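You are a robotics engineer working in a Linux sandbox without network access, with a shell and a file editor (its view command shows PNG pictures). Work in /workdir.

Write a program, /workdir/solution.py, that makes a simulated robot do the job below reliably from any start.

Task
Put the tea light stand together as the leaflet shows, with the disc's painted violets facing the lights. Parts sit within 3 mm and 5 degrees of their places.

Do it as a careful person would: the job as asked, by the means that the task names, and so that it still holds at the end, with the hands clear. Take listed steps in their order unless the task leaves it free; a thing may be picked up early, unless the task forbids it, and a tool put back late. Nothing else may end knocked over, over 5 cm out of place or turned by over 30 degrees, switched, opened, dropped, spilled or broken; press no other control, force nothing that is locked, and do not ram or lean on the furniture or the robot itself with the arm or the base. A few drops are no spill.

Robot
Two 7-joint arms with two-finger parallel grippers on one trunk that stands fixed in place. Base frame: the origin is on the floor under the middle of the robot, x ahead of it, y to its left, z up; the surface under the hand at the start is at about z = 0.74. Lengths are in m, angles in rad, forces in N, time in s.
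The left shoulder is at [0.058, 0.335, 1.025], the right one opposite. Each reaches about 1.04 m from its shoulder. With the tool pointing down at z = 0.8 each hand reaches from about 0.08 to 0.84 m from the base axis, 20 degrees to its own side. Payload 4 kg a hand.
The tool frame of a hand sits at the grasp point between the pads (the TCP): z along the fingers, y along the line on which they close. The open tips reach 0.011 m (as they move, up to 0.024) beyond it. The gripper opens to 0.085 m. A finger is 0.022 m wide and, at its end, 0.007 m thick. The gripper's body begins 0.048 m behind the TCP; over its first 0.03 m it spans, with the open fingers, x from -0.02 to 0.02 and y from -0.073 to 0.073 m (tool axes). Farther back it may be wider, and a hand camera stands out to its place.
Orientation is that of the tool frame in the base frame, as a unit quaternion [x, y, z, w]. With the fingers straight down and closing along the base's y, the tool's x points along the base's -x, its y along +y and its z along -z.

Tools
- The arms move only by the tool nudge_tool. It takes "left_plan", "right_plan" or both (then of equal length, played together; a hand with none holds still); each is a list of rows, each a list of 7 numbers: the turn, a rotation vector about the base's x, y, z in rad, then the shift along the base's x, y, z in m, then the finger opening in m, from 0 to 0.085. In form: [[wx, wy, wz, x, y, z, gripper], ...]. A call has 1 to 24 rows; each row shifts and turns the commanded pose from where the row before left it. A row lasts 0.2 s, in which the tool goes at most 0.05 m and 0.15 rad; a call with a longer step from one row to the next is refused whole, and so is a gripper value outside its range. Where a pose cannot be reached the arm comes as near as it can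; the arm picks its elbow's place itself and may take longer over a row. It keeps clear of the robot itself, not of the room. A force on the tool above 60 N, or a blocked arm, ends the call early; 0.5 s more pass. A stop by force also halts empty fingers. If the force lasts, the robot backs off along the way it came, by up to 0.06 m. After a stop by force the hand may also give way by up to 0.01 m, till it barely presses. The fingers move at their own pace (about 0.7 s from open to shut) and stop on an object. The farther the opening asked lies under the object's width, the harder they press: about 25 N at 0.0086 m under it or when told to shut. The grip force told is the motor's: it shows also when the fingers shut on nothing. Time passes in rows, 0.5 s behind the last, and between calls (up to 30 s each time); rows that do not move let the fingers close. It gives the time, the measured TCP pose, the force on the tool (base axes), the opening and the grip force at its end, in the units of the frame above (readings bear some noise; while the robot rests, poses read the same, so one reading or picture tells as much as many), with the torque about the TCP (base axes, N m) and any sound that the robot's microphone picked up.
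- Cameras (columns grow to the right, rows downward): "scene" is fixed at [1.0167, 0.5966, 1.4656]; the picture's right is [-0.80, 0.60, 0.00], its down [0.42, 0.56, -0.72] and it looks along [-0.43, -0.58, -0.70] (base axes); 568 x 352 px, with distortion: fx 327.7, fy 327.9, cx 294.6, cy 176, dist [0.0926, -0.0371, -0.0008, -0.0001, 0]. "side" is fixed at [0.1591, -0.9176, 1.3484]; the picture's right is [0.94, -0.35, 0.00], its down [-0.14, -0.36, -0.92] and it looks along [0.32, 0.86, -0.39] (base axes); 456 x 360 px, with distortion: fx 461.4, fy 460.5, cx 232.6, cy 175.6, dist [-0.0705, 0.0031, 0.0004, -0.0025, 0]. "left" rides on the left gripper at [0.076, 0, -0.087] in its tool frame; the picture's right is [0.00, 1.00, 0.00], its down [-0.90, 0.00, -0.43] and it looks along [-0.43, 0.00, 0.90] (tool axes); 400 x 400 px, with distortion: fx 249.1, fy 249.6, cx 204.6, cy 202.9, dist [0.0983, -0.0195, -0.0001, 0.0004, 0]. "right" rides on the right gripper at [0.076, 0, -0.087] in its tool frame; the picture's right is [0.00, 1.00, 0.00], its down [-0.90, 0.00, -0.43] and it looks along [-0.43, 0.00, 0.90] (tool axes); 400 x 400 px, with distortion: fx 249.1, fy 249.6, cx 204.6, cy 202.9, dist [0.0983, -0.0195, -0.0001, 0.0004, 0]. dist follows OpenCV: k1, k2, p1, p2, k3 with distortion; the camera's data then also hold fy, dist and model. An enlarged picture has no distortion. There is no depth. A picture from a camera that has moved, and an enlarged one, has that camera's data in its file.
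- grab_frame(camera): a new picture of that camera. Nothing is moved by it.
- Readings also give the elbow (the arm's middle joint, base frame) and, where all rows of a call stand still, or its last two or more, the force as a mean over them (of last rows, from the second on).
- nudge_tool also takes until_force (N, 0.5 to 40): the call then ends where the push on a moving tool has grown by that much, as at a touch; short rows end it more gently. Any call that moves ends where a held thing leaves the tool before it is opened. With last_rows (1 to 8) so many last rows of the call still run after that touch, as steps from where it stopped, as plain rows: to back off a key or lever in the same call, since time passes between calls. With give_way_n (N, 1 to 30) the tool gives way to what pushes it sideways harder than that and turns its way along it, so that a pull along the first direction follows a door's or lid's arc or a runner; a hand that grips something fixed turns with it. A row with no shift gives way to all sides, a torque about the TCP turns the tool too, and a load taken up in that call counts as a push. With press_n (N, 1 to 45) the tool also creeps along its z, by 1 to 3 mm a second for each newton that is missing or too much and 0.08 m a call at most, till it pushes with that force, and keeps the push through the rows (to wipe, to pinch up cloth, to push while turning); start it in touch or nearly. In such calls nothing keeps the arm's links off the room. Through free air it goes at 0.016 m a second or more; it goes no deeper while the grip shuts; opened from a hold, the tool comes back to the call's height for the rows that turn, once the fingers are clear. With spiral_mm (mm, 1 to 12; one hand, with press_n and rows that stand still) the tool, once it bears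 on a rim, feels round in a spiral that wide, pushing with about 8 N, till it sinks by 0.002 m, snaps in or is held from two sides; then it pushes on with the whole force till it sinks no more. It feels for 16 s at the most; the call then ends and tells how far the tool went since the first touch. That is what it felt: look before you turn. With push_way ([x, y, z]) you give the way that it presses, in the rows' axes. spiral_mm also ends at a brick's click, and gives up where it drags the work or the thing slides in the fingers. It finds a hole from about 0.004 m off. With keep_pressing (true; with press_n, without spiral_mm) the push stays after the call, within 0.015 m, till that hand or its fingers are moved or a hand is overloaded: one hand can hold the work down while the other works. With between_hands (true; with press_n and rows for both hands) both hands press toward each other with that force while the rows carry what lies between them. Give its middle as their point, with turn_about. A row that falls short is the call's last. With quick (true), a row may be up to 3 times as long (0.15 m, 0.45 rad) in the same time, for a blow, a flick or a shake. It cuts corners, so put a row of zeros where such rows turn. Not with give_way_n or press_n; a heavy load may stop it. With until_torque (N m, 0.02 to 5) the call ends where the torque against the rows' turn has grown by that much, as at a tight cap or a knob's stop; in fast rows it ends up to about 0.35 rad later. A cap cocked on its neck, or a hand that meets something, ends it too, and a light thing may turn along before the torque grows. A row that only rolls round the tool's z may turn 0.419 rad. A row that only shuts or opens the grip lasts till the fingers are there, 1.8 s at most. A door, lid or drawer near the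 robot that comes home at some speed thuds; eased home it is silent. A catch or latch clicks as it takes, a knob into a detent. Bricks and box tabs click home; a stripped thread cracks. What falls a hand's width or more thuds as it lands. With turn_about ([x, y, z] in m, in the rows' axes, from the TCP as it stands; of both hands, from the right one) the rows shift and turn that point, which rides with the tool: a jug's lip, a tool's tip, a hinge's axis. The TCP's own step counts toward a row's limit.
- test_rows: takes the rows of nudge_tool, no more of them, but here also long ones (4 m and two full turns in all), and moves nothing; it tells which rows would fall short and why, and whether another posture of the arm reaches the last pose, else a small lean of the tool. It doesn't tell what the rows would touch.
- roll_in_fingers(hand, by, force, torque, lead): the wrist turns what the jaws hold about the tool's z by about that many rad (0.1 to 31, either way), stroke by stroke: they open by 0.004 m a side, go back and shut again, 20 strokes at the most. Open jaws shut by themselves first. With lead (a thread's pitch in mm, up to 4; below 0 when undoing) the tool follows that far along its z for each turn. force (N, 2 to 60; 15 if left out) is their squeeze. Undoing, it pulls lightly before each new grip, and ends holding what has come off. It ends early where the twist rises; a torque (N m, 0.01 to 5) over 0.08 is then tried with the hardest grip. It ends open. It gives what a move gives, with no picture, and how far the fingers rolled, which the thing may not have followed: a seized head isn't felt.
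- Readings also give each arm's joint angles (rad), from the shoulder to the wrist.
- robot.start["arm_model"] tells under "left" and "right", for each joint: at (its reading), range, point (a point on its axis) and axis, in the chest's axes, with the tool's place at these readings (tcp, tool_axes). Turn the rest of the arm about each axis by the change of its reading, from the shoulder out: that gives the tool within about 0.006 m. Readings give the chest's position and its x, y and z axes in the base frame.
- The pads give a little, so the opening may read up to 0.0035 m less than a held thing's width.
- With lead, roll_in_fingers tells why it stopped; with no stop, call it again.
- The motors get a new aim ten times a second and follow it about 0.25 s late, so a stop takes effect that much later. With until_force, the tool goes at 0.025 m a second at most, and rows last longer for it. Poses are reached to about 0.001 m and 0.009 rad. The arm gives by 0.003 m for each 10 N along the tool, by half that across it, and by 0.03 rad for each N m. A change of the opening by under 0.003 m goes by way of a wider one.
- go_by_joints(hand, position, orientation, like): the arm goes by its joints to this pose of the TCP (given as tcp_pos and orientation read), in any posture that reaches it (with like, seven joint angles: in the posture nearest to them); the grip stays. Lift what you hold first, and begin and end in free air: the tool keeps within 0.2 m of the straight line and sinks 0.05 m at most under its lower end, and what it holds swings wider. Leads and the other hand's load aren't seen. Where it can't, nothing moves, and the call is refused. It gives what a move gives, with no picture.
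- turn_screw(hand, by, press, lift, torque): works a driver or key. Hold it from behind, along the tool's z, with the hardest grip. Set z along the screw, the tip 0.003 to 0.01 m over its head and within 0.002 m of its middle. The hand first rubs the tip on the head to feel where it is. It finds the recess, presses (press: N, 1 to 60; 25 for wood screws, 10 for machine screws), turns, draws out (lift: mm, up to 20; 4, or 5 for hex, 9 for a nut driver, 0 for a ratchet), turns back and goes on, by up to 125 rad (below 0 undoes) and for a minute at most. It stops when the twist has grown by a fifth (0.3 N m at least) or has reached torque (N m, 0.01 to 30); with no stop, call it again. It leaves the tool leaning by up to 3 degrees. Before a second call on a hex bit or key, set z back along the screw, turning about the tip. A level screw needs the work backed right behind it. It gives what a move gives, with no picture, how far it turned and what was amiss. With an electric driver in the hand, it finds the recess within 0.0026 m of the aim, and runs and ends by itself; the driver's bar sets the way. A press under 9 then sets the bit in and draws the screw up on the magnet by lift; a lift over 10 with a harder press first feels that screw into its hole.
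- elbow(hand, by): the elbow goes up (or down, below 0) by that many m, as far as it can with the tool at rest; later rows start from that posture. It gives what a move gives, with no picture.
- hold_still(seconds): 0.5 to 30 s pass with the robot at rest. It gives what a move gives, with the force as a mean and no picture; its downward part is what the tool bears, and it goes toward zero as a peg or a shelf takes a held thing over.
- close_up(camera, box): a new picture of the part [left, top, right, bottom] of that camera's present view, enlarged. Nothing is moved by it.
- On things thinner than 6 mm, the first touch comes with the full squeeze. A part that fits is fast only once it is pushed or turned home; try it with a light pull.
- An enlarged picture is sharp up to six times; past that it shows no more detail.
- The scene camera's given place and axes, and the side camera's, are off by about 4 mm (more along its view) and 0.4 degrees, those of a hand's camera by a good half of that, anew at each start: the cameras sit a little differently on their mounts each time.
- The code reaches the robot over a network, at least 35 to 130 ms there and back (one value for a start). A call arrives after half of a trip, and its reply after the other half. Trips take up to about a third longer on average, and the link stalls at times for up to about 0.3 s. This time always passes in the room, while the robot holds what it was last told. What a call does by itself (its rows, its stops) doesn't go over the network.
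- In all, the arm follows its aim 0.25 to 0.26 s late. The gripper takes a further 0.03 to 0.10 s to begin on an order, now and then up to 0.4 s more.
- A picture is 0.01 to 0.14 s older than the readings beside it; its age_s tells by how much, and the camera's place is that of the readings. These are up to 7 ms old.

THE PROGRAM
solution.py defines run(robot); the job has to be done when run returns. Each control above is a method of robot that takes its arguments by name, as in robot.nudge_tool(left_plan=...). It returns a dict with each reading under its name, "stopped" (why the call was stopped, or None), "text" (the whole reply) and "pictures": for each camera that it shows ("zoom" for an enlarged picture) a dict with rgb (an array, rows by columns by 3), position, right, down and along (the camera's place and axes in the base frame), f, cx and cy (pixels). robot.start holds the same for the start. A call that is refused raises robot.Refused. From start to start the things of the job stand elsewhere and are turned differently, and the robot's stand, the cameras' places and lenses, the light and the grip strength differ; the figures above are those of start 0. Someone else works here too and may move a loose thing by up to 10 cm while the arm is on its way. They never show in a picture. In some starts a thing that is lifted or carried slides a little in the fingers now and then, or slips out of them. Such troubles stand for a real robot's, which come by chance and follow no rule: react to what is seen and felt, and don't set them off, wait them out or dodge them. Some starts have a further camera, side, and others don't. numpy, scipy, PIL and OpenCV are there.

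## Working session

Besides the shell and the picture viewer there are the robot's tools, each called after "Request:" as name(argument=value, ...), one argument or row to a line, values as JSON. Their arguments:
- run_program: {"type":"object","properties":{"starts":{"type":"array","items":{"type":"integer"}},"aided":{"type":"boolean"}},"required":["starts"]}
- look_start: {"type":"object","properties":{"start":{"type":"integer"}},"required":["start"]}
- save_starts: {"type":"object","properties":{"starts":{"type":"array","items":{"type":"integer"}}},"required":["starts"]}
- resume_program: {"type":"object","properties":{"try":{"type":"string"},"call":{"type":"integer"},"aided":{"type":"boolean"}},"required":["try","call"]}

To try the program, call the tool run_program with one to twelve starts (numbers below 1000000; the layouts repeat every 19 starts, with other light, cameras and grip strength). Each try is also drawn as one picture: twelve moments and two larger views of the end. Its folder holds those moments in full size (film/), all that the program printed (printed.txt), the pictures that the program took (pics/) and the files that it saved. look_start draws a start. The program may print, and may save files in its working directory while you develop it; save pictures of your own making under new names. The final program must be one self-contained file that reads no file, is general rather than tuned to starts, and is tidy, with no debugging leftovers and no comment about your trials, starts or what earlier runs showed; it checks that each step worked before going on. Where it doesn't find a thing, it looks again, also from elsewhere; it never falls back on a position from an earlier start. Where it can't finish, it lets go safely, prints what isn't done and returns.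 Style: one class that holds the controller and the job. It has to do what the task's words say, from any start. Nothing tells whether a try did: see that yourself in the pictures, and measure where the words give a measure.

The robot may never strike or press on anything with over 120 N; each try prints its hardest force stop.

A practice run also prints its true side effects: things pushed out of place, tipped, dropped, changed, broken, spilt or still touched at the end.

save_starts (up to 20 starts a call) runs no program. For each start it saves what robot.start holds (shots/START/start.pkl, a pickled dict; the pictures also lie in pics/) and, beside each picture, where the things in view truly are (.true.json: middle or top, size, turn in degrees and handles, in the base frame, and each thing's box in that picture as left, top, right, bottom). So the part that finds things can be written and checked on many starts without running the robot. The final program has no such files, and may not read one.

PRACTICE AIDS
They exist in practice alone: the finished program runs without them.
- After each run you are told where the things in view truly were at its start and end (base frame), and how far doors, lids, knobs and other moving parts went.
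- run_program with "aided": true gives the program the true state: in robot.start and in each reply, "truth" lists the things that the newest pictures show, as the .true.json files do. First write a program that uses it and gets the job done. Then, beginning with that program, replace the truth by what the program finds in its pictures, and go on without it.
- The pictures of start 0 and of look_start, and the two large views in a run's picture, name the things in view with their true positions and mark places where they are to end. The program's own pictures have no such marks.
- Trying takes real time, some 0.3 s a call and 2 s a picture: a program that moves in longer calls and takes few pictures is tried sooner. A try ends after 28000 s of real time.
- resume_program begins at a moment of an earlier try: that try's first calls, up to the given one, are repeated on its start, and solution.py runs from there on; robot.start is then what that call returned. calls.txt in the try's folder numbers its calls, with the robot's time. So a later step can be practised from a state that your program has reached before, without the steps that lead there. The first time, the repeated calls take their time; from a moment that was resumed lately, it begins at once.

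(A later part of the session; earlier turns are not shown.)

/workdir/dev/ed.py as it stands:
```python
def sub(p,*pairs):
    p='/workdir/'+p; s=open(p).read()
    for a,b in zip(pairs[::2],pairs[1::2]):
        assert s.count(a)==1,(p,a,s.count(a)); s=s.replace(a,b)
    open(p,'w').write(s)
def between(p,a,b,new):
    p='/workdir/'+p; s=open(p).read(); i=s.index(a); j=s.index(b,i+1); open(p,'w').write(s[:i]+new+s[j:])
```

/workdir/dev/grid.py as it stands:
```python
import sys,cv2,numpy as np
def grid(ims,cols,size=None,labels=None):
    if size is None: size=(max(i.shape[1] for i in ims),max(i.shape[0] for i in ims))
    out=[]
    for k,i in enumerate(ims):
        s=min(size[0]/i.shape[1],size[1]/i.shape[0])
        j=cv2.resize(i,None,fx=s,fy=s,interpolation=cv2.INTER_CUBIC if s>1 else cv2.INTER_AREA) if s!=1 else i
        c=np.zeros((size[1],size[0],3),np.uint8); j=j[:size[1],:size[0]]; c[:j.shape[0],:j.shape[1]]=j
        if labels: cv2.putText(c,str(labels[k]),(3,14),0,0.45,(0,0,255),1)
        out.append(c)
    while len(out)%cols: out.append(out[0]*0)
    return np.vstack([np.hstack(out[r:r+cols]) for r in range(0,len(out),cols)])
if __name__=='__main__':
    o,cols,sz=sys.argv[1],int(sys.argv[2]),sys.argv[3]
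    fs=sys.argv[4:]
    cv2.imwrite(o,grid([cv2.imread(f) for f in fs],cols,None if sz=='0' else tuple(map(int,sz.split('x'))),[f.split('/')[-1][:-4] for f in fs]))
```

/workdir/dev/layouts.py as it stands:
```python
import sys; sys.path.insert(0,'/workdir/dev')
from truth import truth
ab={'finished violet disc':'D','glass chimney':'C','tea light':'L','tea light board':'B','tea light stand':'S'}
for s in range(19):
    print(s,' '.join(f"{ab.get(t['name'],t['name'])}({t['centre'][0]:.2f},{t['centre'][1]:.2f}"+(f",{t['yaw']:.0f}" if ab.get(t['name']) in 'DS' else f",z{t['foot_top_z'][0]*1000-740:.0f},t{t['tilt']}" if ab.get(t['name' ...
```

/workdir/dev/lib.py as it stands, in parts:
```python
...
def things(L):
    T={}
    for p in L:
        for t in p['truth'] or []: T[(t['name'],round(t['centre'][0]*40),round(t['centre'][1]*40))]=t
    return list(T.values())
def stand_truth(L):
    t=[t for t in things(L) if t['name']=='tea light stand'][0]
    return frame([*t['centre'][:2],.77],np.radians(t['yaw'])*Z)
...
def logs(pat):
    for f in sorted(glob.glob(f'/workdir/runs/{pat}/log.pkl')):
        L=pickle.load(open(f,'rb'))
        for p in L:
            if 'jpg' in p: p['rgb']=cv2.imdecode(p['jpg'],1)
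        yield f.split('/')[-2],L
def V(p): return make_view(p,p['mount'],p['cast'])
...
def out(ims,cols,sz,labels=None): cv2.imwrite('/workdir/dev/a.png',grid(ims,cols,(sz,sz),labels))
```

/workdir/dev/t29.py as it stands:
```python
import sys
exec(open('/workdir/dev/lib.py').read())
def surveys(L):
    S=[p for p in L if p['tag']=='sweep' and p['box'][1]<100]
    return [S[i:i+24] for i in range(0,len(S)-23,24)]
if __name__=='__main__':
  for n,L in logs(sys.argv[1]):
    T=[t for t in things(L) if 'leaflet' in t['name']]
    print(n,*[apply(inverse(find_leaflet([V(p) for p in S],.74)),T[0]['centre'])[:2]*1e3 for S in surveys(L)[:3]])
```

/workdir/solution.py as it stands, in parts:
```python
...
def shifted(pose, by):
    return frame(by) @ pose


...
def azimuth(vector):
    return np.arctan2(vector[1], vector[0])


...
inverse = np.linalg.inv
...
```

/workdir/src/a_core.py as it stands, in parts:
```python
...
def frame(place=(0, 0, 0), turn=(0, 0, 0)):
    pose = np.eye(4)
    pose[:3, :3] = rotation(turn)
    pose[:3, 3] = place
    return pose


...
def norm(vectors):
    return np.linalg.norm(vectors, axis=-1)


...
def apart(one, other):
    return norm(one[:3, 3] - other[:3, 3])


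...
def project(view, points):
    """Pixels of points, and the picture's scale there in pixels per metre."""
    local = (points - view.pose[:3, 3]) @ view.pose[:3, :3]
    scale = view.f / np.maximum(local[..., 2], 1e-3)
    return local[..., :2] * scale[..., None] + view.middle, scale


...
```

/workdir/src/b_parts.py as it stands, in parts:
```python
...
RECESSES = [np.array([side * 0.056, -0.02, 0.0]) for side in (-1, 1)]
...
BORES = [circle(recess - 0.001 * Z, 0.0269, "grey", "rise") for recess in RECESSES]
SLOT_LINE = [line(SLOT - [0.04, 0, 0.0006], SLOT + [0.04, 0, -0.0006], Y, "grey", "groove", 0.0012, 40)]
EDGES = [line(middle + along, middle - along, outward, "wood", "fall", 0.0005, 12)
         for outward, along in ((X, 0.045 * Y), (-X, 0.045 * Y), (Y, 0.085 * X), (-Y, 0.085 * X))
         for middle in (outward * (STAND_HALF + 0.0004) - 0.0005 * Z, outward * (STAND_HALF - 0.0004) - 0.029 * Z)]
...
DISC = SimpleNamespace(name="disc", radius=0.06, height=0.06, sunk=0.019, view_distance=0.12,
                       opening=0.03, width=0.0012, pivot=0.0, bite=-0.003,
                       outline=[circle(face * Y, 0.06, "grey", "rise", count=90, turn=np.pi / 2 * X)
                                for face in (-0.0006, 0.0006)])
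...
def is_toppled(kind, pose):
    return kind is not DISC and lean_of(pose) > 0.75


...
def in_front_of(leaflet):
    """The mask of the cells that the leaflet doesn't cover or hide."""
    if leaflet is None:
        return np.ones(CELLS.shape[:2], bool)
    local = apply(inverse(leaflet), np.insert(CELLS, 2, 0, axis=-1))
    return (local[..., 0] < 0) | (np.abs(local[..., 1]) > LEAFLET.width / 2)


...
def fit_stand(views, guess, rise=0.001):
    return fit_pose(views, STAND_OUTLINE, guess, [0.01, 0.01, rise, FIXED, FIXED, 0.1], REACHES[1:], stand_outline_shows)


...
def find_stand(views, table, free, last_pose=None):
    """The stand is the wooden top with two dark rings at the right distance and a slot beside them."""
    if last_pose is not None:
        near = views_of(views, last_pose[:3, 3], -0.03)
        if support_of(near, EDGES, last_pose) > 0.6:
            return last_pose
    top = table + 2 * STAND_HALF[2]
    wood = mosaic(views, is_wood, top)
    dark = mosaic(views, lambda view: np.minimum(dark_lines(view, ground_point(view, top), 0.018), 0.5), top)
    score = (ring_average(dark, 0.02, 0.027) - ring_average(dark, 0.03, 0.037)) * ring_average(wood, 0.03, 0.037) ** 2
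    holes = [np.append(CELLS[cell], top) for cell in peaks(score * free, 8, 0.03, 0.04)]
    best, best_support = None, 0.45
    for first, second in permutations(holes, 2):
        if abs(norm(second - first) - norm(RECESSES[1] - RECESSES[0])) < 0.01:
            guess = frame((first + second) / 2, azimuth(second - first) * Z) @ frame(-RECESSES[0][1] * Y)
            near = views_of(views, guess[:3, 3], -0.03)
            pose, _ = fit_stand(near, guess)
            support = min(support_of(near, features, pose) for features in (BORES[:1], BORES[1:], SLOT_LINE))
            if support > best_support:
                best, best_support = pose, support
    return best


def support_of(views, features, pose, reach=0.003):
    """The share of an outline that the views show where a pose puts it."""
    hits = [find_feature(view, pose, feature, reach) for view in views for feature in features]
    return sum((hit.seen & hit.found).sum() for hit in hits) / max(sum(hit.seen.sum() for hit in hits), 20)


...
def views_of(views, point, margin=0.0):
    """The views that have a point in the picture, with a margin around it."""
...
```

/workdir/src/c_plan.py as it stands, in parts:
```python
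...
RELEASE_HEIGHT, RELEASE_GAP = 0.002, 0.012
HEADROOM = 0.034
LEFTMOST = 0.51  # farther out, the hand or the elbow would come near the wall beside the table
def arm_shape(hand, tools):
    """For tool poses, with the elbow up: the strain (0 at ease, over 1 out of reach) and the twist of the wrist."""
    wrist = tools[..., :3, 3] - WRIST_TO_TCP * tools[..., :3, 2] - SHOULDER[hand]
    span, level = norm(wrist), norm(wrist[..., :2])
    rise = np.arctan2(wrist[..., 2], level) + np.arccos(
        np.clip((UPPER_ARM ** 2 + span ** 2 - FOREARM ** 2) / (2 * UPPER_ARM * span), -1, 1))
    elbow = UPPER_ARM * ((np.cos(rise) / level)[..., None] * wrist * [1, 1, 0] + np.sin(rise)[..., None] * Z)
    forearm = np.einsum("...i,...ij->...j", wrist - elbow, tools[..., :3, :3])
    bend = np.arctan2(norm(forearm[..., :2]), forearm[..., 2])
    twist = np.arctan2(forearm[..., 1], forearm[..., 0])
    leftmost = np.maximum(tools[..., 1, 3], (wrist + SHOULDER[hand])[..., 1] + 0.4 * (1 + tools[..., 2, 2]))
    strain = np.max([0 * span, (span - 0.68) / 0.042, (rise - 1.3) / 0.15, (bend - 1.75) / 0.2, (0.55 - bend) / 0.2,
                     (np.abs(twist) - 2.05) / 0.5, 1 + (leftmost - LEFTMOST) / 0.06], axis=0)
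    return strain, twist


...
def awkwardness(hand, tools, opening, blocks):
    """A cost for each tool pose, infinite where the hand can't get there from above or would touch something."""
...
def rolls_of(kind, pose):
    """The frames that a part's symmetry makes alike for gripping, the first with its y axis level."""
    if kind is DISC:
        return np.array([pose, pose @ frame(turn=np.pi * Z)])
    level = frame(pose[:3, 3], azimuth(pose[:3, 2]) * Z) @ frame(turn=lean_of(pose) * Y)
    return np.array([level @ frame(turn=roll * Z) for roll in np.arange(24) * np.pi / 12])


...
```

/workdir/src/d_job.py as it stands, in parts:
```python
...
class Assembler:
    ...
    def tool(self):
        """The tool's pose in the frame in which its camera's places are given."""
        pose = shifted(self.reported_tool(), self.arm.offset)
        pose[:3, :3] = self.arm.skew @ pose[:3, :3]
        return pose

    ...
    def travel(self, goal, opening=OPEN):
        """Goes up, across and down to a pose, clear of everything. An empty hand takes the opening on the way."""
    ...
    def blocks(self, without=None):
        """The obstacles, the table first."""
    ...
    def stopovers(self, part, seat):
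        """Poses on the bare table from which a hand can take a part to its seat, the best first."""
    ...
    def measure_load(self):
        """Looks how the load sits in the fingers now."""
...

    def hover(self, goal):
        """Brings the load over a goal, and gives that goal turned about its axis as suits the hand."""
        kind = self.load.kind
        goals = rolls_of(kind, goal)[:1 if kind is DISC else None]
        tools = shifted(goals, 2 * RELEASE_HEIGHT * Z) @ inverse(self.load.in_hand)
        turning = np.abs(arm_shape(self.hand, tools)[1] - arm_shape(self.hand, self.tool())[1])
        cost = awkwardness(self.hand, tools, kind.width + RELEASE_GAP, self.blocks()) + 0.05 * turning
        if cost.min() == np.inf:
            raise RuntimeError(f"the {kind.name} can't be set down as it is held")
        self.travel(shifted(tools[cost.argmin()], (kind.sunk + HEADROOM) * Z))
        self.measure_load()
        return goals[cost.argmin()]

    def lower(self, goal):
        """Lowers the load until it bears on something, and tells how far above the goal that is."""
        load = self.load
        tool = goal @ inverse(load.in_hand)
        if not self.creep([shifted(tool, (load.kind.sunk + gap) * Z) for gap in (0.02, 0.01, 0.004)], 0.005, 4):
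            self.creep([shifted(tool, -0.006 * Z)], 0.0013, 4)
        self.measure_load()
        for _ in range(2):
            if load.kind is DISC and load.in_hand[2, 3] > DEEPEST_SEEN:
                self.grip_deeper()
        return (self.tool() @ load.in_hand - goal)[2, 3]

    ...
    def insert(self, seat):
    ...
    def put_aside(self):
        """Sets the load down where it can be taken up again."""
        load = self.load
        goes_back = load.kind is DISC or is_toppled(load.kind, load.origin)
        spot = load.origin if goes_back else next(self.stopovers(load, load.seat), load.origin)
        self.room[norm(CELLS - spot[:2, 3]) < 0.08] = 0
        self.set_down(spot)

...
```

```bash
cd /workdir && cat dev/t45.py; cat dev/lib.py; cat dev/ed.py; python3 dev/layouts.py | cut -c1-220
```

```text
import sys,time,collections
__name__='x'; exec(open('/workdir/dev/t29.py').read())
def scenes():
    if not os.path.exists('/workdir/dev/scenes.pkl'):
        R=[]
        for pat in ('019*','020*','021*'):
          for n,L in logs(pat):
            S=surveys(L)[0]; views=[V(p) for p in S]; T=things(S); d=[t for t in T if t['name']=='finished violet disc'][0]
            R.append((n,stand_truth(S),frame(d['centre'],np.radians(d['yaw'])*Z),find_leaflet(views,.74),bare_table(views,.74).astype(np.float16)))
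        pickle.dump(R,open('/workdir/dev/scenes.pkl','wb'))
    for n,*s in pickle.load(open('/workdir/dev/scenes.pkl','rb')):
        j=Assembler(SimpleNamespace(start={})); j.stand,j.holder,j.leaflet,j.room=s; j.room=j.room.astype(float); j.seats[0].state='done'
        yield n,j
def solve(j,kind,pose):
    part=SimpleNamespace(kind=kind,pose=pose); j.loose=[part]; seat=j.seats[1 if kind is LIGHT else 3]; steps=''
    for _ in range(4):
        try: hand,spot=j.route(part,seat)
        except RuntimeError: return steps+'X'
        if spot is None: return steps+'ok'
        steps+='L' if is_toppled(kind,spot) else 'U'; part.pose=spot
    return steps
if sys.argv[1:]:
  rng=np.random.default_rng(int(sys.argv[1])); C=collections.Counter(); t0=time.time()
  for n,j in scenes():
    if n.endswith('226'): print(n,solve(j,CHIMNEY,frame([.6708,-.0589,.7742],np.radians([84.7,14.6,0]))),solve(j,CHIMNEY,frame([.675,-.0589,.766],np.radians([88,18,0]))),apply(inverse(j.leaflet),[.668,-.027,.766]))
    for kind,up in ((LIGHT,0),(CHIMNEY,0),(CHIMNEY,0),(LIGHT,-1)):
        while 1:
            mid=np.array([*(j.stand[:2,3]+rng.uniform([-.2,-.35],[.22,.12])),.74+(kind.radius if up==0 else .011)]); a=rng.uniform(0,6.28)
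            way=np.array([np.cos(a),np.sin(a),0]) if up==0 else unit(np.array([.01,0,-1]))
            if kind is CHIMNEY and way[0]>0: way=-way
            pose=frame(mid+kind.height/2*way,tilt_onto(way)); b,ab=beside_and_above(part_balls(kind,pose)[:,:3],j.blocks(j.loose[0] if j.loose else None)[1:])
            if b.min()>.007 and mid[0]>.34: break
        r=solve(j,kind,pose); C[kind.name,up,r]+=1
        if 'ok' not in r: print(n[-3:],kind.name,up,r,mid[:2],'az',round(np.degrees(azimuth(way))),'gap',round(1e3*b.min()-7),'blk',np.unravel_index(b.argmin(),b.shape)[1])
  print(sorted(C.items()),time.time()-t0)
import sys,glob,pickle,os
sys.path.insert(0,'/workdir/dev')
from grid import grid
for f in sorted(glob.glob('/workdir/src/[a-d]_*.py')): exec(compile(open(f).read(),f,'exec'))
np.set_printoptions(precision=2,suppress=True,linewidth=170)
STARTS=[*range(95,114),77777,45,1000,2]
def load(s,run='00[678]'): return pickle.load(open(sorted(glob.glob(f'/workdir/runs/{run}_start{s}/log.pkl'))[-1],'rb'))
def things(L):
    T={}
    for p in L:
        for t in p['truth'] or []: T[(t['name'],round(t['centre'][0]*40),round(t['centre'][1]*40))]=t
    return list(T.values())
def stand_truth(L):
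    t=[t for t in things(L) if t['name']=='tea light stand'][0]
    return frame([*t['centre'][:2],.77],np.radians(t['yaw'])*Z)
def draw(p,v,pose,features,col=(0,0,255),im=None,k=2):
    if im is None: im=cv2.resize(p['rgb'][:,:,::-1],None,fx=k,fy=k,interpolation=cv2.INTER_CUBIC)
    for f in features:
        for u in project(v,apply(pose,f.points))[0]: cv2.circle(im,tuple(np.clip(np.round(((u+.5)*k-.5)*16),-1e6,1e6).astype(int).tolist()),20,col,-1,cv2.LINE_AA,4)
    return im
def prep(s):
    L=load(s); mount,cast=pickle.load(open(f'/workdir/dev/cal{s}.pkl','rb'))
    for p in L: p['v']=make_view(p,mount[p['cam']],cast[p['cam']])
    return L,[p['v'] for p in L if p['tag']=='survey']
def tiltdeg(T): return round(float(np.degrees(np.arccos(min(1,T[2,2])))),1)
def logs(pat):
    for f in sorted(glob.glob(f'/workdir/runs/{pat}/log.pkl')):
        L=pickle.load(open(f,'rb'))
        for p in L:
            if 'jpg' in p: p['rgb']=cv2.imdecode(p['jpg'],1)
        yield f.split('/')[-2],L
def V(p): return make_view(p,p['mount'],p['cast'])
def tr(p,name,near=None):
    ts=[t for t in p['truth'] if t['name']==name]
    if near is not None: ts.sort(key=lambda t:norm(np.subtract(t['centre'],near)))
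    return ts[0] if ts else None
def disc_truth(p):
    t=tr(p,'finished violet disc'); return frame(t['centre'],np.radians(t['yaw'])*Z)@frame(turn=np.radians(t['tilt']-90)*X)
def stand_of(p):
    t=tr(p,'tea light stand'); return frame([*t['centre'][:2],.77],np.radians(t['yaw'])*Z)
def out(ims,cols,sz,labels=None): cv2.imwrite('/workdir/dev/a.png',grid(ims,cols,(sz,sz),labels))
def sub(p,*pairs):
    p='/workdir/'+p; s=open(p).read()
    for a,b in zip(pairs[::2],pairs[1::2]):
        assert s.count(a)==1,(p,a,s.count(a)); s=s.replace(a,b)
    open(p,'w').write(s)
def between(p,a,b,new):
    p='/workdir/'+p; s=open(p).read(); i=s.index(a); j=s.index(b,i+1); open(p,'w').write(s[:i]+new+s[j:])
0 D(0.72,0.40,-94) C(0.75,-0.06,z9,t0) C(0.57,-0.03,z0,t0) L(0.48,-0.06,z0,t0) L(0.65,-0.15,z-1,t17) B(0.71,-0.05) S(0.66,0.17,-140) set()
1 D(0.60,0.30,-108) C(0.41,-0.09,z0,t0) C(0.59,-0.31,z0,t0) L(0.57,-0.20,z9,t0) L(0.67,0.14,z0,t0) B(0.61,-0.15) S(0.47,0.07,174) set()
2 D(0.57,0.41,-87) C(0.62,-0.15,z-2,t16) C(0.40,-0.02,z0,t0) L(0.47,0.03,z-3,t30) L(0.58,-0.23,z0,t0) B(0.56,-0.05) S(0.51,0.20,-50) {'tea light leaflet'}
3 D(0.56,0.31,-91) C(0.42,-0.02,z0,t0) C(0.48,-0.30,z0,t0) L(0.56,-0.04,z-3,t20) L(0.68,-0.31,z0,t0) B(0.56,-0.15) S(0.55,0.12,-100) {'tea light leaflet'}
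4 D(0.62,0.36,-92) C(0.64,-0.09,z9,t0) C(0.43,-0.05,z0,t0) L(0.68,-0.17,z9,t0) L(0.51,-0.20,z-5,t30) B(0.58,-0.11) S(0.59,0.19,9) {'tea light leaflet'}
5 D(0.60,0.35,-89) C(0.49,-0.04,z0,t0) C(0.60,-0.23,z0,t0) L(0.51,-0.23,z0,t0) L(0.68,-0.14,z9,t0) B(0.62,-0.09) S(0.45,0.16,-35) {'tea light leaflet'}
6 D(0.64,0.26,-59) C(0.49,-0.14,z0,t0) C(0.68,-0.37,z0,t0) L(0.70,-0.15,z9,t0) L(0.77,-0.36,z0,t0) B(0.66,-0.20) S(0.56,0.06,148) set()
7 D(0.56,0.32,-90) C(0.65,-0.23,z-2,t17) C(0.46,-0.18,z-1,t15) L(0.46,-0.07,z-2,t16) L(0.57,-0.30,z0,t0) B(0.56,-0.15) S(0.54,0.12,-66) {'tea light leaflet'}
8 D(0.53,0.29,-81) C(0.51,-0.30,z0,t0) C(0.41,-0.23,z0,t0) L(0.37,-0.12,z0,t0) L(0.59,-0.31,z0,t0) B(0.56,-0.15) S(0.48,0.12,160) {'brush box', 'tea light leaflet'}
9 D(0.55,0.25,-72) C(0.47,-0.32,z0,t0) C(0.40,-0.18,z0,t0) L(0.48,-0.25,z9,t0) L(0.36,-0.07,z0,t0) B(0.56,-0.20) S(0.57,0.04,-75) set()
10 D(0.67,0.40,-92) C(0.71,0.00,z9,t0) C(0.74,-0.15,z-2,t16) L(0.62,0.02,z-2,t21) L(0.62,-0.06,z-3,t21) B(0.71,-0.04) S(0.61,0.17,-178) set()
11 D(0.53,0.29,-76) C(0.40,0.12,z0,t0) C(0.58,-0.18,z9,t0) L(0.63,-0.10,z9,t0) L(0.43,-0.02,z0,t0) B(0.56,-0.15) S(0.56,0.07,-95) {'tea light leaflet'}
12 D(0.64,0.30,-81) C(0.62,-0.27,z-1,t11) C(0.79,-0.18,z0,t0) L(0.70,-0.28,z0,t0) L(0.48,-0.12,z0,t0) B(0.66,-0.15) S(0.60,0.08,-139) set()
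13 D(0.58,0.41,-82) C(0.44,0.08,z0,t0) C(0.48,-0.06,z0,t0) L(0.86,-0.14,z0,t0) L(0.61,0.00,z9,t0) B(0.61,-0.05) S(0.53,0.24,-160) {'tea light leaflet'}
14 D(0.58,0.36,-87) C(0.59,-0.04,z9,t0) C(0.39,-0.08,z0,t0) L(0.46,0.16,z0,t0) L(0.62,-0.15,z9,t0) B(0.61,-0.10) S(0.60,0.16,-87) {'tea light leaflet'}
15 D(0.66,0.36,-90) C(0.68,-0.13,z9,t0) C(0.52,0.02,z0,t0) L(0.68,-0.27,z0,t0) L(0.49,-0.10,z0,t0) B(0.66,-0.10) S(0.63,0.18,79) set()
16 D(0.68,0.29,-63) C(0.55,-0.10,z0,t0) C(0.50,-0.18,z0,t0) L(0.57,0.17,z0,t0) L(0.68,-0.31,z0,t0) B(0.70,-0.15) S(0.63,0.05,16) set()
17 D(0.56,0.24,-107) C(0.39,-0.23,z0,t0) C(0.69,-0.23,z0,t0) L(0.50,-0.33,z0,t0) L(0.38,-0.14,z0,t0) B(0.56,-0.20) S(0.52,0.04,-33) {'brush box', 'tea light leaflet'}
18 D(0.57,0.35,-90) C(0.40,0.15,z0,t0) C(0.39,0.00,z0,t0) L(0.56,-0.00,z-5,t29) L(0.69,-0.26,z0,t0) B(0.56,-0.10) S(0.55,0.15,-84) {'tea light leaflet'}
```

```bash
cd /workdir && cat dev/t29.py | head -30; cat dev/t46.py; cat > dev/t47.py <<'E'
import sys
__name__='x'; exec(open('/workdir/dev/t29.py').read())
for pat in sys.argv[1:]:
  for n,L in logs(pat):
    for k,S in enumerate(surveys(L)):
        if k==0: continue
        views=[V(p) for p in S]; T=things(S)
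        try: st=stand_truth(S)
        except IndexError: continue
        inside=[t['name'][-5:] for t in T if norm(np.subtract(t['centre'][:2],st[:2,3]))<.08 and 'stand' not in t['name']]
        near=views_of(views,st[:3,3],-.03)
        p,s=fit_stand(near,st)
        moved=[fit_stand(near,st@frame(d))[1].mean() for d in (.05*X,-.05*X,.05*Y,-.05*Y,.02*X,.02*Y)]
        f=find_stand(views,.74,in_front_of(None))
        print(n,k,inside,'edges %.2f'%support_of(near,EDGES,st),'fit %.2f'%s.mean(),'moved',np.array(moved),'found',None if f is None else round(1e3*apart(f,st),1),[round(support_of(near,ft,p),2) for ft in (BORES[:1], BORES[1:], SLOT_LINE)])
E
python3 dev/t47.py '017*' '019*' '021*' '022*' '023*' 2>&1 | cut -c1-220
```

```text
import sys
exec(open('/workdir/dev/lib.py').read())
def surveys(L):
    S=[p for p in L if p['tag']=='sweep' and p['box'][1]<100]
    return [S[i:i+24] for i in range(0,len(S)-23,24)]
if __name__=='__main__':
  for n,L in logs(sys.argv[1]):
    T=[t for t in things(L) if 'leaflet' in t['name']]
    print(n,*[apply(inverse(find_leaflet([V(p) for p in S],.74)),T[0]['centre'])[:2]*1e3 for S in surveys(L)[:3]])
# replays survey() on logged views: t46.py RUN 'seats done per survey'
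import sys,time
__name__='x'; exec(open('/workdir/dev/t29.py').read())
for n,L in logs(sys.argv[1]):
    j=Assembler(SimpleNamespace(start={})); j.take_posture=lambda:0; j.use=lambda h:setattr(j,'hand',h)
    for k,done in eval(sys.argv[2]).items():
        S=surveys(L)[k]; j.sweep=lambda:[V(p) for p in S if p['cam']==j.hand]
        for i in done: j.seats[i].state='done'
        t=time.time(); j.survey(); print(n,k,f'{time.time()-t:.0f}s',*[f'{p.kind.name[0]}{(1e3*p.pose[:3,3]).round()} t{tiltdeg(p.pose):.0f} s{p.support:.2f}' for p in j.loose])
017_start192 1 [] edges 0.59 fit 0.80 moved [0.11 0.12 0.08 0.08 0.18 0.16] found 0.9 [np.float64(0.98), np.float64(1.0), np.float64(1.0)]
017_start192 2 [] edges 0.65 fit 0.76 moved [0.11 0.09 0.07 0.06 0.14 0.15] found 1.3 [np.float64(1.0), np.float64(1.0), np.float64(0.99)]
017_start195 1 [' disc', 'light'] edges 0.63 fit 0.49 moved [0.11 0.09 0.07 0.06 0.13 0.2 ] found 2.1 [np.float64(0.95), np.float64(0.87), np.float64(0.84)]
017_start198 1 [' disc', 'light', 'imney', 'light'] edges 0.62 fit 0.40 moved [0.18 0.1  0.08 0.09 0.19 0.14] found 0.7 [np.float64(1.0), np.float64(0.91), np.float64(0.98)]
017_start199 1 [] edges 0.58 fit 0.47 moved [0.09 0.1  0.06 0.06 0.14 0.11] found 2.5 [np.float64(0.99), np.float64(0.99), np.float64(0.99)]
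017_start199 2 [] edges 0.60 fit 0.64 moved [0.12 0.14 0.06 0.05 0.21 0.17] found 2.0 [np.float64(0.96), np.float64(1.0), np.float64(1.0)]
017_start202 1 [' disc', 'light', 'light'] edges 0.61 fit 0.49 moved [0.12 0.11 0.06 0.07 0.15 0.09] found 1.3 [np.float64(0.95), np.float64(0.97), np.float64(0.98)]
017_start203 1 [' disc', 'light'] edges 0.62 fit 0.65 moved [0.11 0.1  0.08 0.07 0.13 0.12] found 1.3 [np.float64(0.93), np.float64(0.98), np.float64(0.96)]
017_start203 2 [' disc', 'light'] edges 0.68 fit 0.65 moved [0.14 0.19 0.07 0.07 0.21 0.19] found 1.2 [np.float64(1.0), np.float64(1.0), np.float64(1.0)]
017_start203 3 [' disc', 'light'] edges 0.63 fit 0.65 moved [0.1  0.13 0.07 0.07 0.13 0.09] found 1.1 [np.float64(0.94), np.float64(1.0), np.float64(0.99)]
017_start203 4 [' disc', 'light'] edges 0.60 fit 0.70 moved [0.1  0.14 0.09 0.1  0.15 0.14] found 1.3 [np.float64(1.0), np.float64(0.99), np.float64(0.99)]
017_start203 5 [' disc', 'light'] edges 0.65 fit 0.67 moved [0.13 0.16 0.07 0.06 0.2  0.18] found 1.1 [np.float64(1.0), np.float64(1.0), np.float64(1.0)]
017_start203 6 [' disc', 'light'] edges 0.64 fit 0.63 moved [0.1  0.1  0.09 0.06 0.12 0.12] found 1.4 [np.float64(0.93), np.float64(1.0), np.float64(0.94)]
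017_start203 7 [' disc', 'light'] edges 0.63 fit 0.68 moved [0.11 0.18 0.08 0.07 0.19 0.19] found 1.3 [np.float64(1.0), np.float64(1.0), np.float64(0.99)]
017_start203 8 [' disc', 'light'] edges 0.62 fit 0.67 moved [0.12 0.12 0.09 0.09 0.15 0.09] found 1.3 [np.float64(1.0), np.float64(1.0), np.float64(1.0)]
017_start203 9 [' disc', 'light'] edges 0.60 fit 0.65 moved [0.1  0.1  0.1  0.08 0.14 0.13] found 1.3 [np.float64(0.95), np.float64(0.99), np.float64(1.0)]
019_start208 1 [' disc', 'light', 'light', 'imney'] edges 0.58 fit 0.44 moved [0.14 0.13 0.11 0.05 0.2  0.13] found 1.4 [np.float64(0.83), np.float64(0.98), np.float64(0.99)]
019_start209 1 [' disc', 'light', 'light', 'imney'] edges 0.60 fit 0.36 moved [0.09 0.17 0.09 0.06 0.15 0.12] found 1.4 [np.float64(0.77), np.float64(0.98), np.float64(0.94)]
019_start210 1 [' disc'] edges 0.52 fit 0.45 moved [0.09 0.16 0.05 0.08 0.14 0.13] found 2.1 [np.float64(0.99), np.float64(0.84), np.float64(0.99)]
019_start210 2 [' disc', 'light'] edges 0.62 fit 0.45 moved [0.21 0.18 0.06 0.03 0.24 0.13] found 1.6 [np.float64(0.98), np.float64(1.0), np.float64(0.96)]
019_start211 1 [] edges 0.66 fit 0.84 moved [0.11 0.13 0.08 0.08 0.19 0.18] found 1.5 [np.float64(0.98), np.float64(1.0), np.float64(1.0)]
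019_start211 2 [' disc', 'light', 'light'] edges 0.62 fit 0.47 moved [0.1  0.08 0.06 0.07 0.11 0.11] found 1.1 [np.float64(1.0), np.float64(0.98), np.float64(0.87)]
019_start211 3 [' disc', 'light', 'imney', 'light'] edges 0.62 fit 0.33 moved [0.07 0.08 0.05 0.09 0.08 0.12] found 1.6 [np.float64(0.81), np.float64(0.91), np.float64(0.56)]
019_start211 4 [' disc', 'light', 'imney', 'light'] edges 0.61 fit 0.35 moved [0.1  0.07 0.06 0.05 0.1  0.12] found 1.6 [np.float64(0.81), np.float64(1.0), np.float64(0.85)]
019_start211 5 [' disc', 'light', 'imney', 'light'] edges 0.68 fit 0.34 moved [0.08 0.09 0.06 0.06 0.11 0.1 ] found 1.6 [np.float64(0.84), np.float64(0.95), np.float64(0.77)]
019_start214 1 [' disc'] edges 0.64 fit 0.63 moved [0.09 0.09 0.06 0.06 0.13 0.2 ] found 1.4 [np.float64(0.95), np.float64(0.89), np.float64(0.88)]
019_start215 1 [' disc'] edges 0.60 fit 0.46 moved [0.09 0.08 0.05 0.04 0.12 0.16] found 1.1 [np.float64(0.91), np.float64(0.99), np.float64(0.95)]
019_start216 1 [' disc', 'light'] edges 0.70 fit 0.56 moved [0.07 0.06 0.09 0.12 0.12 0.12] found 0.7 [np.float64(1.0), np.float64(1.0), np.float64(0.74)]
019_start217 1 [' disc', 'light'] edges 0.64 fit 0.51 moved [0.14 0.15 0.07 0.1  0.15 0.17] found 2.2 [np.float64(0.99), np.float64(1.0), np.float64(0.97)]
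019_start218 1 [' disc'] edges 0.60 fit 0.63 moved [0.07 0.09 0.11 0.09 0.13 0.12] found 0.5 [np.float64(0.98), np.float64(0.99), np.float64(0.94)]
021_start224 1 [' disc', 'light'] edges 0.65 fit 0.58 moved [0.08 0.13 0.08 0.08 0.14 0.09] found 0.6 [np.float64(0.91), np.float64(0.98), np.float64(0.96)]
021_start224 2 [' disc', 'light'] edges 0.64 fit 0.54 moved [0.09 0.1  0.1  0.09 0.1  0.11] found 0.7 [np.float64(0.97), np.float64(0.99), np.float64(0.96)]
021_start224 3 [' disc', 'light', 'light'] edges 0.66 fit 0.43 moved [0.12 0.12 0.09 0.06 0.16 0.12] found 1.1 [np.float64(1.0), np.float64(0.96), np.float64(0.87)]
021_start225 1 [' disc', 'light', 'imney', 'light'] edges 0.65 fit 0.36 moved [0.13 0.12 0.07 0.07 0.17 0.16] found 1.3 [np.float64(0.87), np.float64(0.85), np.float64(0.97)]
021_start225 2 [' disc', 'light', 'imney', 'light'] edges 0.65 fit 0.32 moved [0.14 0.09 0.06 0.1  0.14 0.11] found 0.6 [np.float64(0.8), np.float64(0.95), np.float64(0.78)]
021_start225 3 [' disc', 'light', 'imney', 'light'] edges 0.68 fit 0.39 moved [0.12 0.12 0.08 0.05 0.17 0.15] found 1.2 [np.float64(0.91), np.float64(0.88), np.float64(0.99)]
021_start225 4 [' disc', 'light', 'imney', 'light'] edges 0.70 fit 0.34 moved [0.13 0.08 0.07 0.07 0.16 0.15] found 1.8 [np.float64(0.87), np.float64(0.86), np.float64(0.99)]
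021_start225 5 [' disc', 'light', 'imney', 'light'] edges 0.67 fit 0.33 moved [0.13 0.09 0.06 0.09 0.15 0.11] found 0.6 [np.float64(0.8), np.float64(0.97), np.float64(0.8)]
021_start225 6 [' disc', 'light', 'imney', 'light'] edges 0.65 fit 0.39 moved [0.13 0.13 0.05 0.07 0.19 0.15] found 1.2 [np.float64(0.91), np.float64(0.86), np.float64(0.93)]
021_start225 7 [' disc', 'light', 'imney', 'light'] edges 0.67 fit 0.38 moved [0.1  0.1  0.08 0.07 0.16 0.11] found 0.8 [np.float64(0.91), np.float64(0.87), np.float64(1.0)]
021_start226 1 [' disc', 'light'] edges 0.62 fit 0.33 moved [0.07 0.07 0.05 0.06 0.1  0.08] found 1.8 [np.float64(1.0), np.float64(0.99), np.float64(0.79)]
021_start226 2 [' disc', 'light', 'imney', 'light'] edges 0.67 fit 0.28 moved [0.09 0.08 0.05 0.05 0.1  0.09] found 1.7 [np.float64(0.88), np.float64(0.85), np.float64(0.85)]
021_start226 3 [' disc', 'light', 'imney', 'light'] edges 0.62 fit 0.31 moved [0.09 0.08 0.06 0.06 0.13 0.08] found 1.3 [np.float64(0.77), np.float64(0.95), np.float64(0.92)]
021_start226 4 [' disc', 'light', 'imney', 'light'] edges 0.61 fit 0.31 moved [0.1  0.07 0.07 0.06 0.12 0.09] found 1.4 [np.float64(0.84), np.float64(0.97), np.float64(0.95)]
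021_start226 5 [' disc', 'light', 'imney', 'light'] edges 0.69 fit 0.27 moved [0.08 0.07 0.05 0.07 0.09 0.06] found 1.6 [np.float64(0.87), np.float64(0.83), np.float64(0.83)]
021_start226 6 [' disc', 'light', 'imney', 'light'] edges 0.60 fit 0.27 moved [0.08 0.06 0.05 0.06 0.12 0.07] found 0.9 [np.float64(0.79), np.float64(0.96), np.float64(0.96)]
021_start227 1 [' disc', 'light', 'light'] edges 0.61 fit 0.57 moved [0.1  0.12 0.06 0.06 0.13 0.13] found 1.2 [np.float64(1.0), np.float64(0.98), np.float64(0.95)]
021_start227 2 [' disc', 'light', 'light'] edges 0.60 fit 0.64 moved [0.09 0.1  0.09 0.07 0.11 0.15] found 1.1 [np.float64(0.99), np.float64(1.0), np.float64(0.97)]
021_start227 3 [' disc', 'light', 'light'] edges 0.63 fit 0.56 moved [0.08 0.06 0.07 0.14 0.1  0.15] found 1.0 [np.float64(0.99), np.float64(0.98), np.float64(0.73)]
021_start227 4 [' disc', 'light', 'light'] edges 0.53 fit 0.56 moved [0.1  0.1  0.07 0.08 0.14 0.12] found 1.3 [np.float64(1.0), np.float64(0.99), np.float64(0.97)]
021_start227 5 [' disc', 'light', 'light'] edges 0.64 fit 0.63 moved [0.1  0.09 0.07 0.07 0.09 0.14] found 1.2 [np.float64(0.99), np.float64(1.0), np.float64(0.7)]
021_start227 6 [' disc', 'light', 'light'] edges 0.61 fit 0.54 moved [0.08 0.1  0.07 0.09 0.11 0.14] found 1.2 [np.float64(0.99), np.float64(0.97), np.float64(0.97)]
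023_start228 1 [' disc'] edges 0.65 fit 0.54 moved [0.11 0.17 0.05 0.05 0.14 0.08] found 1.4 [np.float64(1.0), np.float64(1.0), np.float64(0.91)]
023_start228 2 [' disc', 'light'] edges 0.64 fit 0.58 moved [0.1  0.1  0.06 0.04 0.13 0.08] found 1.2 [np.float64(1.0), np.float64(0.98), np.float64(0.92)]
023_start228 3 [' disc', 'light', 'light'] edges 0.61 fit 0.45 moved [0.11 0.09 0.07 0.06 0.12 0.08] found 1.5 [np.float64(0.94), np.float64(0.98), np.float64(0.89)]
023_start229 1 [' disc'] edges 0.51 fit 0.50 moved [0.11 0.12 0.05 0.06 0.14 0.13] found 1.6 [np.float64(0.99), np.float64(0.87), np.float64(0.99)]
023_start229 2 [' disc', 'light', 'light'] edges 0.57 fit 0.49 moved [0.15 0.16 0.05 0.04 0.21 0.15] found 1.3 [np.float64(0.98), np.float64(1.0), np.float64(0.99)]
023_start230 1 [' disc'] edges 0.66 fit 0.71 moved [0.11 0.1  0.08 0.12 0.17 0.17] found 1.7 [np.float64(1.0), np.float64(0.95), np.float64(0.99)]
023_start230 2 [' disc', 'light', 'light'] edges 0.68 fit 0.51 moved [0.09 0.11 0.07 0.08 0.12 0.19] found 1.7 [np.float64(1.0), np.float64(0.97), np.float64(0.94)]
023_start231 1 [' disc'] edges 0.62 fit 0.57 moved [0.08 0.09 0.07 0.14 0.15 0.1 ] found 1.9 [np.float64(1.0), np.float64(0.98), np.float64(0.98)]
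023_start231 2 [' disc', 'light', 'light'] edges 0.63 fit 0.47 moved [0.09 0.08 0.08 0.06 0.13 0.14] found 2.0 [np.float64(0.99), np.float64(0.97), np.float64(0.76)]
```

```bash
cd /workdir && cat > /tmp/e.py <<'E'
import sys; sys.path.insert(0,'/workdir/dev')
from ed import *
sub('src/b_parts.py','''    if last_pose is not None:
        near = views_of(views, last_pose[:3, 3], -0.03)
        if support_of(near, EDGES, last_pose) > 0.6:
            return last_pose
''','',
'''    best, best_support = None, 0.45
    for first, second in permutations(holes, 2):
        if abs(norm(second - first) - norm(RECESSES[1] - RECESSES[0])) < 0.01:
            guess = frame((first + second) / 2, azimuth(second - first) * Z) @ frame(-RECESSES[0][1] * Y)
            near = views_of(views, guess[:3, 3], -0.03)
            pose, _ = fit_stand(near, guess)
''','''    guesses = [frame((first + second) / 2, azimuth(second - first) * Z) @ frame(-RECESSES[0][1] * Y)
               for first, second in permutations(holes, 2)
               if abs(norm(second - first) - norm(RECESSES[1] - RECESSES[0])) < 0.01]
    best, best_support = None, 0.45
    for guess in guesses + ([] if last_pose is None else [last_pose]):
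        near = views_of(views, guess[:3, 3], -0.03)
        if near:
            pose, _ = fit_stand(near, guess)
''')
sub('src/c_plan.py','''    strain = np.max([0 * span, (span - 0.68) / 0.042, (rise - 1.3) / 0.15, (bend - 1.75) / 0.2, (0.55 - bend) / 0.2,
                     (np.abs(twist) - 2.05) / 0.5, 1 + (leftmost - LEFTMOST) / 0.06], axis=0)
''','''    strain = np.max([0 * span, (span - 0.68) / 0.042, (0.285 - span) / 0.03, (rise - 1.3) / 0.15,
                     (bend - 1.75) / 0.2, (0.55 - bend) / 0.2, (np.abs(twist) - 2.05) / 0.5,
                     1 + (leftmost - LEFTMOST) / 0.06], axis=0)
''')
between('src/d_job.py','    def hover(self, goal):','    def lower(self, goal):','''    def release_for(self, goal):
        """A goal turned about its axis as best suits the hand that holds the load, or None if no turn does."""
        kind = self.load.kind
        goals = rolls_of(kind, goal)[:1 if kind is DISC else None]
        tools = shifted(goals, 2 * RELEASE_HEIGHT * Z) @ inverse(self.load.in_hand)
        turning = np.abs(arm_shape(self.hand, tools)[1] - arm_shape(self.hand, self.tool())[1])
        cost = awkwardness(self.hand, tools, kind.width + RELEASE_GAP, self.blocks()) + 0.05 * turning
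        return goals[cost.argmin()] if cost.min() < np.inf else None

    def hover(self, goal):
        """Brings the load over a goal, and gives the pose in which it is to be let go."""
        load, goal = self.load, self.release_for(goal)
        if goal is None:
            raise RuntimeError(f"the {load.kind.name} can't be set down as it is held")
        self.travel(shifted(goal @ inverse(load.in_hand), (load.kind.sunk + HEADROOM + 2 * RELEASE_HEIGHT) * Z))
        self.measure_load()
        return goal

''')
sub('src/d_job.py','''        goes_back = load.kind is DISC or is_toppled(load.kind, load.origin)
        spot = load.origin if goes_back else next(self.stopovers(load, load.seat), load.origin)
''','''        spots = [] if load.kind is DISC else self.stopovers(load, load.seat)
        spot = next((spot for spot in spots if self.release_for(spot) is not None), load.origin)
''')
E
python3 /tmp/e.py && dev/build.sh final && cat > dev/unused.py <<'E'
import ast,re,collections
s=open('/workdir/solution.py').read(); t=ast.parse(s)
names=collections.Counter(re.findall(r'[A-Za-z_]\w*',s))
defs=set()
for n in ast.walk(t):
    if isinstance(n,(ast.FunctionDef,ast.ClassDef)): defs.add(n.name)
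    if isinstance(n,ast.Name) and isinstance(n.ctx,ast.Store): defs.add(n.id)
    if isinstance(n,ast.alias): defs.add(n.asname or n.name)
    if isinstance(n,ast.arg): defs.add(n.arg)
    if isinstance(n,ast.keyword) and n.arg: defs.add(n.arg)
print('once:',[d for d in defs if names[d]==1])
for n in ast.walk(t):
    if isinstance(n,ast.FunctionDef):
        st={m.id for m in ast.walk(n) if isinstance(m,ast.Name) and isinstance(m.ctx,ast.Store)}|{a.arg for a in n.args.args}
        ld={m.id for m in ast.walk(n) if isinstance(m,ast.Name) and isinstance(m.ctx,ast.Load)}
        if st-ld-{'_'}: print(n.name,st-ld-{'_'})
print('long:',[(i+1,len(l)) for i,l in enumerate(s.splitlines()) if len(l)>120])
E
python3 dev/unused.py; python3 dev/t46.py 020_start222 '{0:[],1:[]}'
```

```text
1589 solution.py
once: ['borderType', 'endpoint', '__init__', 'borderMode', 'until_force', 'truncate']
pose_of {'view'}
long: [(213, 122), (300, 121), (422, 121), (636, 123), (692, 122), (720, 128), (734, 122), (787, 122), (818, 129), (993, 121), (1031, 124), (1290, 123), (1411, 122)]
020_start222 0 9s d[581. 414. 809.] t3 s1.00 t[613.   3. 771.] t2 s0.96 t[ 866. -134.  762.] t1 s0.77 c[481. -60. 806.] t1 s0.76 c[444.  76. 805.] t1 s0.71
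020_start222 1 21s d[581. 414. 809.] t3 s1.00 t[743. 488. 741.] t178 s0.73 t[437. 387. 758.] t89 s0.68 c[377. 497. 759.] t91 s0.76 c[444.  76. 805.] t1 s0.73
```

```bash
cd /workdir && cat dev/t42.py; grep -n LAID runs/020_start222/trace.txt | cut -c1-200; cat > /tmp/t.py <<'E'
__name__='x'; exec(open('/workdir/dev/t29.py').read())
for n,L in logs('020_start222'):
    ims=[]
    for k in (0,1):
        S=surveys(L)[k]; print([(t['name'],t['centre'],t.get('tilt')) for t in things(S)])
        for pt in ([.743,.488,.75],[.866,-.134,.76]):
            for p in S:
                v=V(p)
                if views_of([v],np.array(pt)):
                    u,s=project(v,np.array(pt)); h=int(.07*s); im=cv2.getRectSubPix(p['rgb'][:,:,::-1].copy(),(2*h,2*h),tuple(map(float,u))); ims.append(im)
    out(ims,6,200)
E
python3 /tmp/t.py
```

```text
import sys
__name__='x'; exec(open('/workdir/dev/t29.py').read())
ims=[]
for run,c in eval(sys.argv[1]):
    n,L=next(logs(run)); c=np.array(c); row=[]
    for p in surveys(L)[-1]:
        v=V(p)
        if views_of([v],c,.015):
            u,s=project(v,c); row.append(cv2.getRectSubPix(p['rgb'][:,:,::-1],(int(.08*s),)*2,tuple(map(float,u))))
    ims+=(row+[np.zeros((9,9,3),np.uint8)]*7)[:7]
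out(ims,7,200)
47: 108.7 # 30 r  LAID <[434.4 387.9 759. ] y-66.7 t[82.7 35.6]> [0.4, -0.92, 0.0] TRUE light [0.431, 0.397, 0.759] t90
73: 150.0 # 37 r  LAID <[638.4 109.3 759. ] y-77.4 t[87.8 19.6]> [0.22, -0.98, 0.0] TRUE light [0.636, 0.12, 0.759] t90
94: 188.2 # 37 l  LAID <[742. 490. 740.] y180.0 t[ 0. -0.]> [0.0, 0.0, -1.0] TRUE light [0.744, 0.489, 0.751] t180
120: 236.2 # 44 l  LAID <[376.  494.2 766. ] y111.7 t[-83.6 -33.2]> [-0.37, 0.93, 0.0] TRUE imney [0.388, 0.465, 0.766] t90
[('tea light stand', [0.527, 0.238, 0.755], 0), ('finished violet disc', [0.58, 0.413, 0.81], 93), ('tea light', [0.865, -0.135, 0.751], 0), ('glass chimney', [0.442, 0.076, 0.772], 0), ('tea light', [0.613, 0.003, 0.76], 0), ('glass chimney', [0.48, -0.06, 0.772], 0), ('violet disc holder', [0.582, 0.414, 0.756], 0), ('tea light board', [0.613, -0.05, 0.744], 0), ('brush box', [0.57, -0.573, 0.75], 0), ('tea light leaflet', [0.843, 0.198, 0.873], 0)]
[('tea light stand', [0.527, 0.238, 0.755], 0), ('finished violet disc', [0.58, 0.413, 0.81], 93), ('tea light', [0.744, 0.489, 0.751], 180), ('glass chimney', [0.442, 0.076, 0.772], 0), ('tea light', [0.431, 0.397, 0.759], 90), ('glass chimney', [0.388, 0.465, 0.766], 90), ('violet disc holder', [0.582, 0.414, 0.756], 0), ('brush box', [0.57, -0.573, 0.75], 0), ('tea light board', [0.613, -0.05, 0.744], 0), ('tea light leaflet', [0.843, 0.198, 0.873], 0)]
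```

View /workdir/dev/a.png

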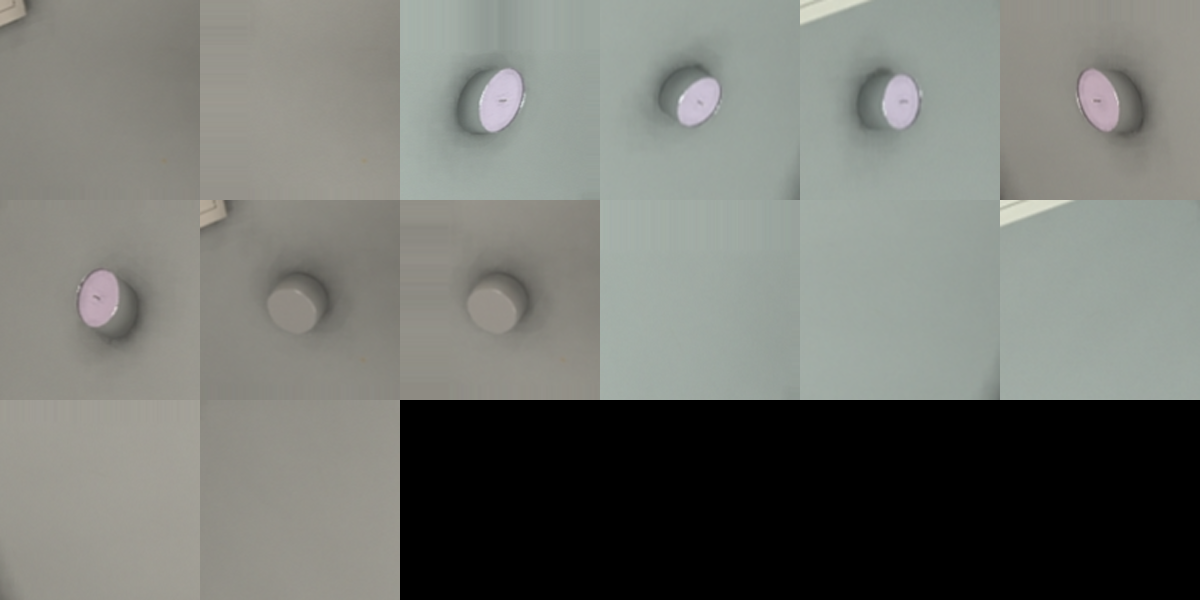

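```bash
cd /workdir && for n in 213 300 422 636 692 720 734 787 818 993 1031 1290 1411; do sed -n "${n}p" solution.py; done
```

```text
    offset = offsets[best] + step * np.clip((after - before) / np.maximum(4 * peak - 2 * before - 2 * after, 1e-9), -1, 1)
                          held_outline=[circle(0 * Z, radius, "grey", "step", 0.0002, 72) for radius in (0.0235, 0.026)])
    return fit_pose(views, STAND_OUTLINE, guess, [0.01, 0.01, rise, FIXED, FIXED, 0.1], REACHES[1:], stand_outline_shows)
    """The pose of the disc from close views of both faces, or None. The leaves tell its front, the half flower its top."""
                          in matcher.knnMatch(first_codes, second_codes, 2) if best.distance < 0.75 * runner_up.distance])
    spots = apply(plane, [[[height / LEAFLET.slope, step, height] for step in steps] for height in np.arange(0.01, 0.13, 0.01)])
    """A view with its sharp edges as squared complex slopes, but for those of known things, given as clouds of points."""
        total += seen * np.maximum(way.real * sample(view.cos, pixels) + way.imag * sample(view.sin, pixels), 0) @ weights
    clutter = mosaic([edge_ways(sketch, 0.001) for sketch in sketches], lambda view: np.hypot(view.cos, view.sin), table + 0.025)
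        options.append((path[:, 2].max() + 0.15 * abs(bow) + 0.02 * arm_shape(hand, poses_on(path))[0].max() ** 4, path))
        self.seats = [SimpleNamespace(kind=kind, pose=frame(place + (kind.height - kind.sunk) * Z), state="open", hand=None)
        return [(seat.kind, self.stand @ seat.pose) for seat in self.seats if seat.state != "open" and seat is not without]
            load.in_hand = inverse(self.tool()) @ fit_held_round(view, load.kind, self.tool(), self.tool() @ load.in_hand)
```

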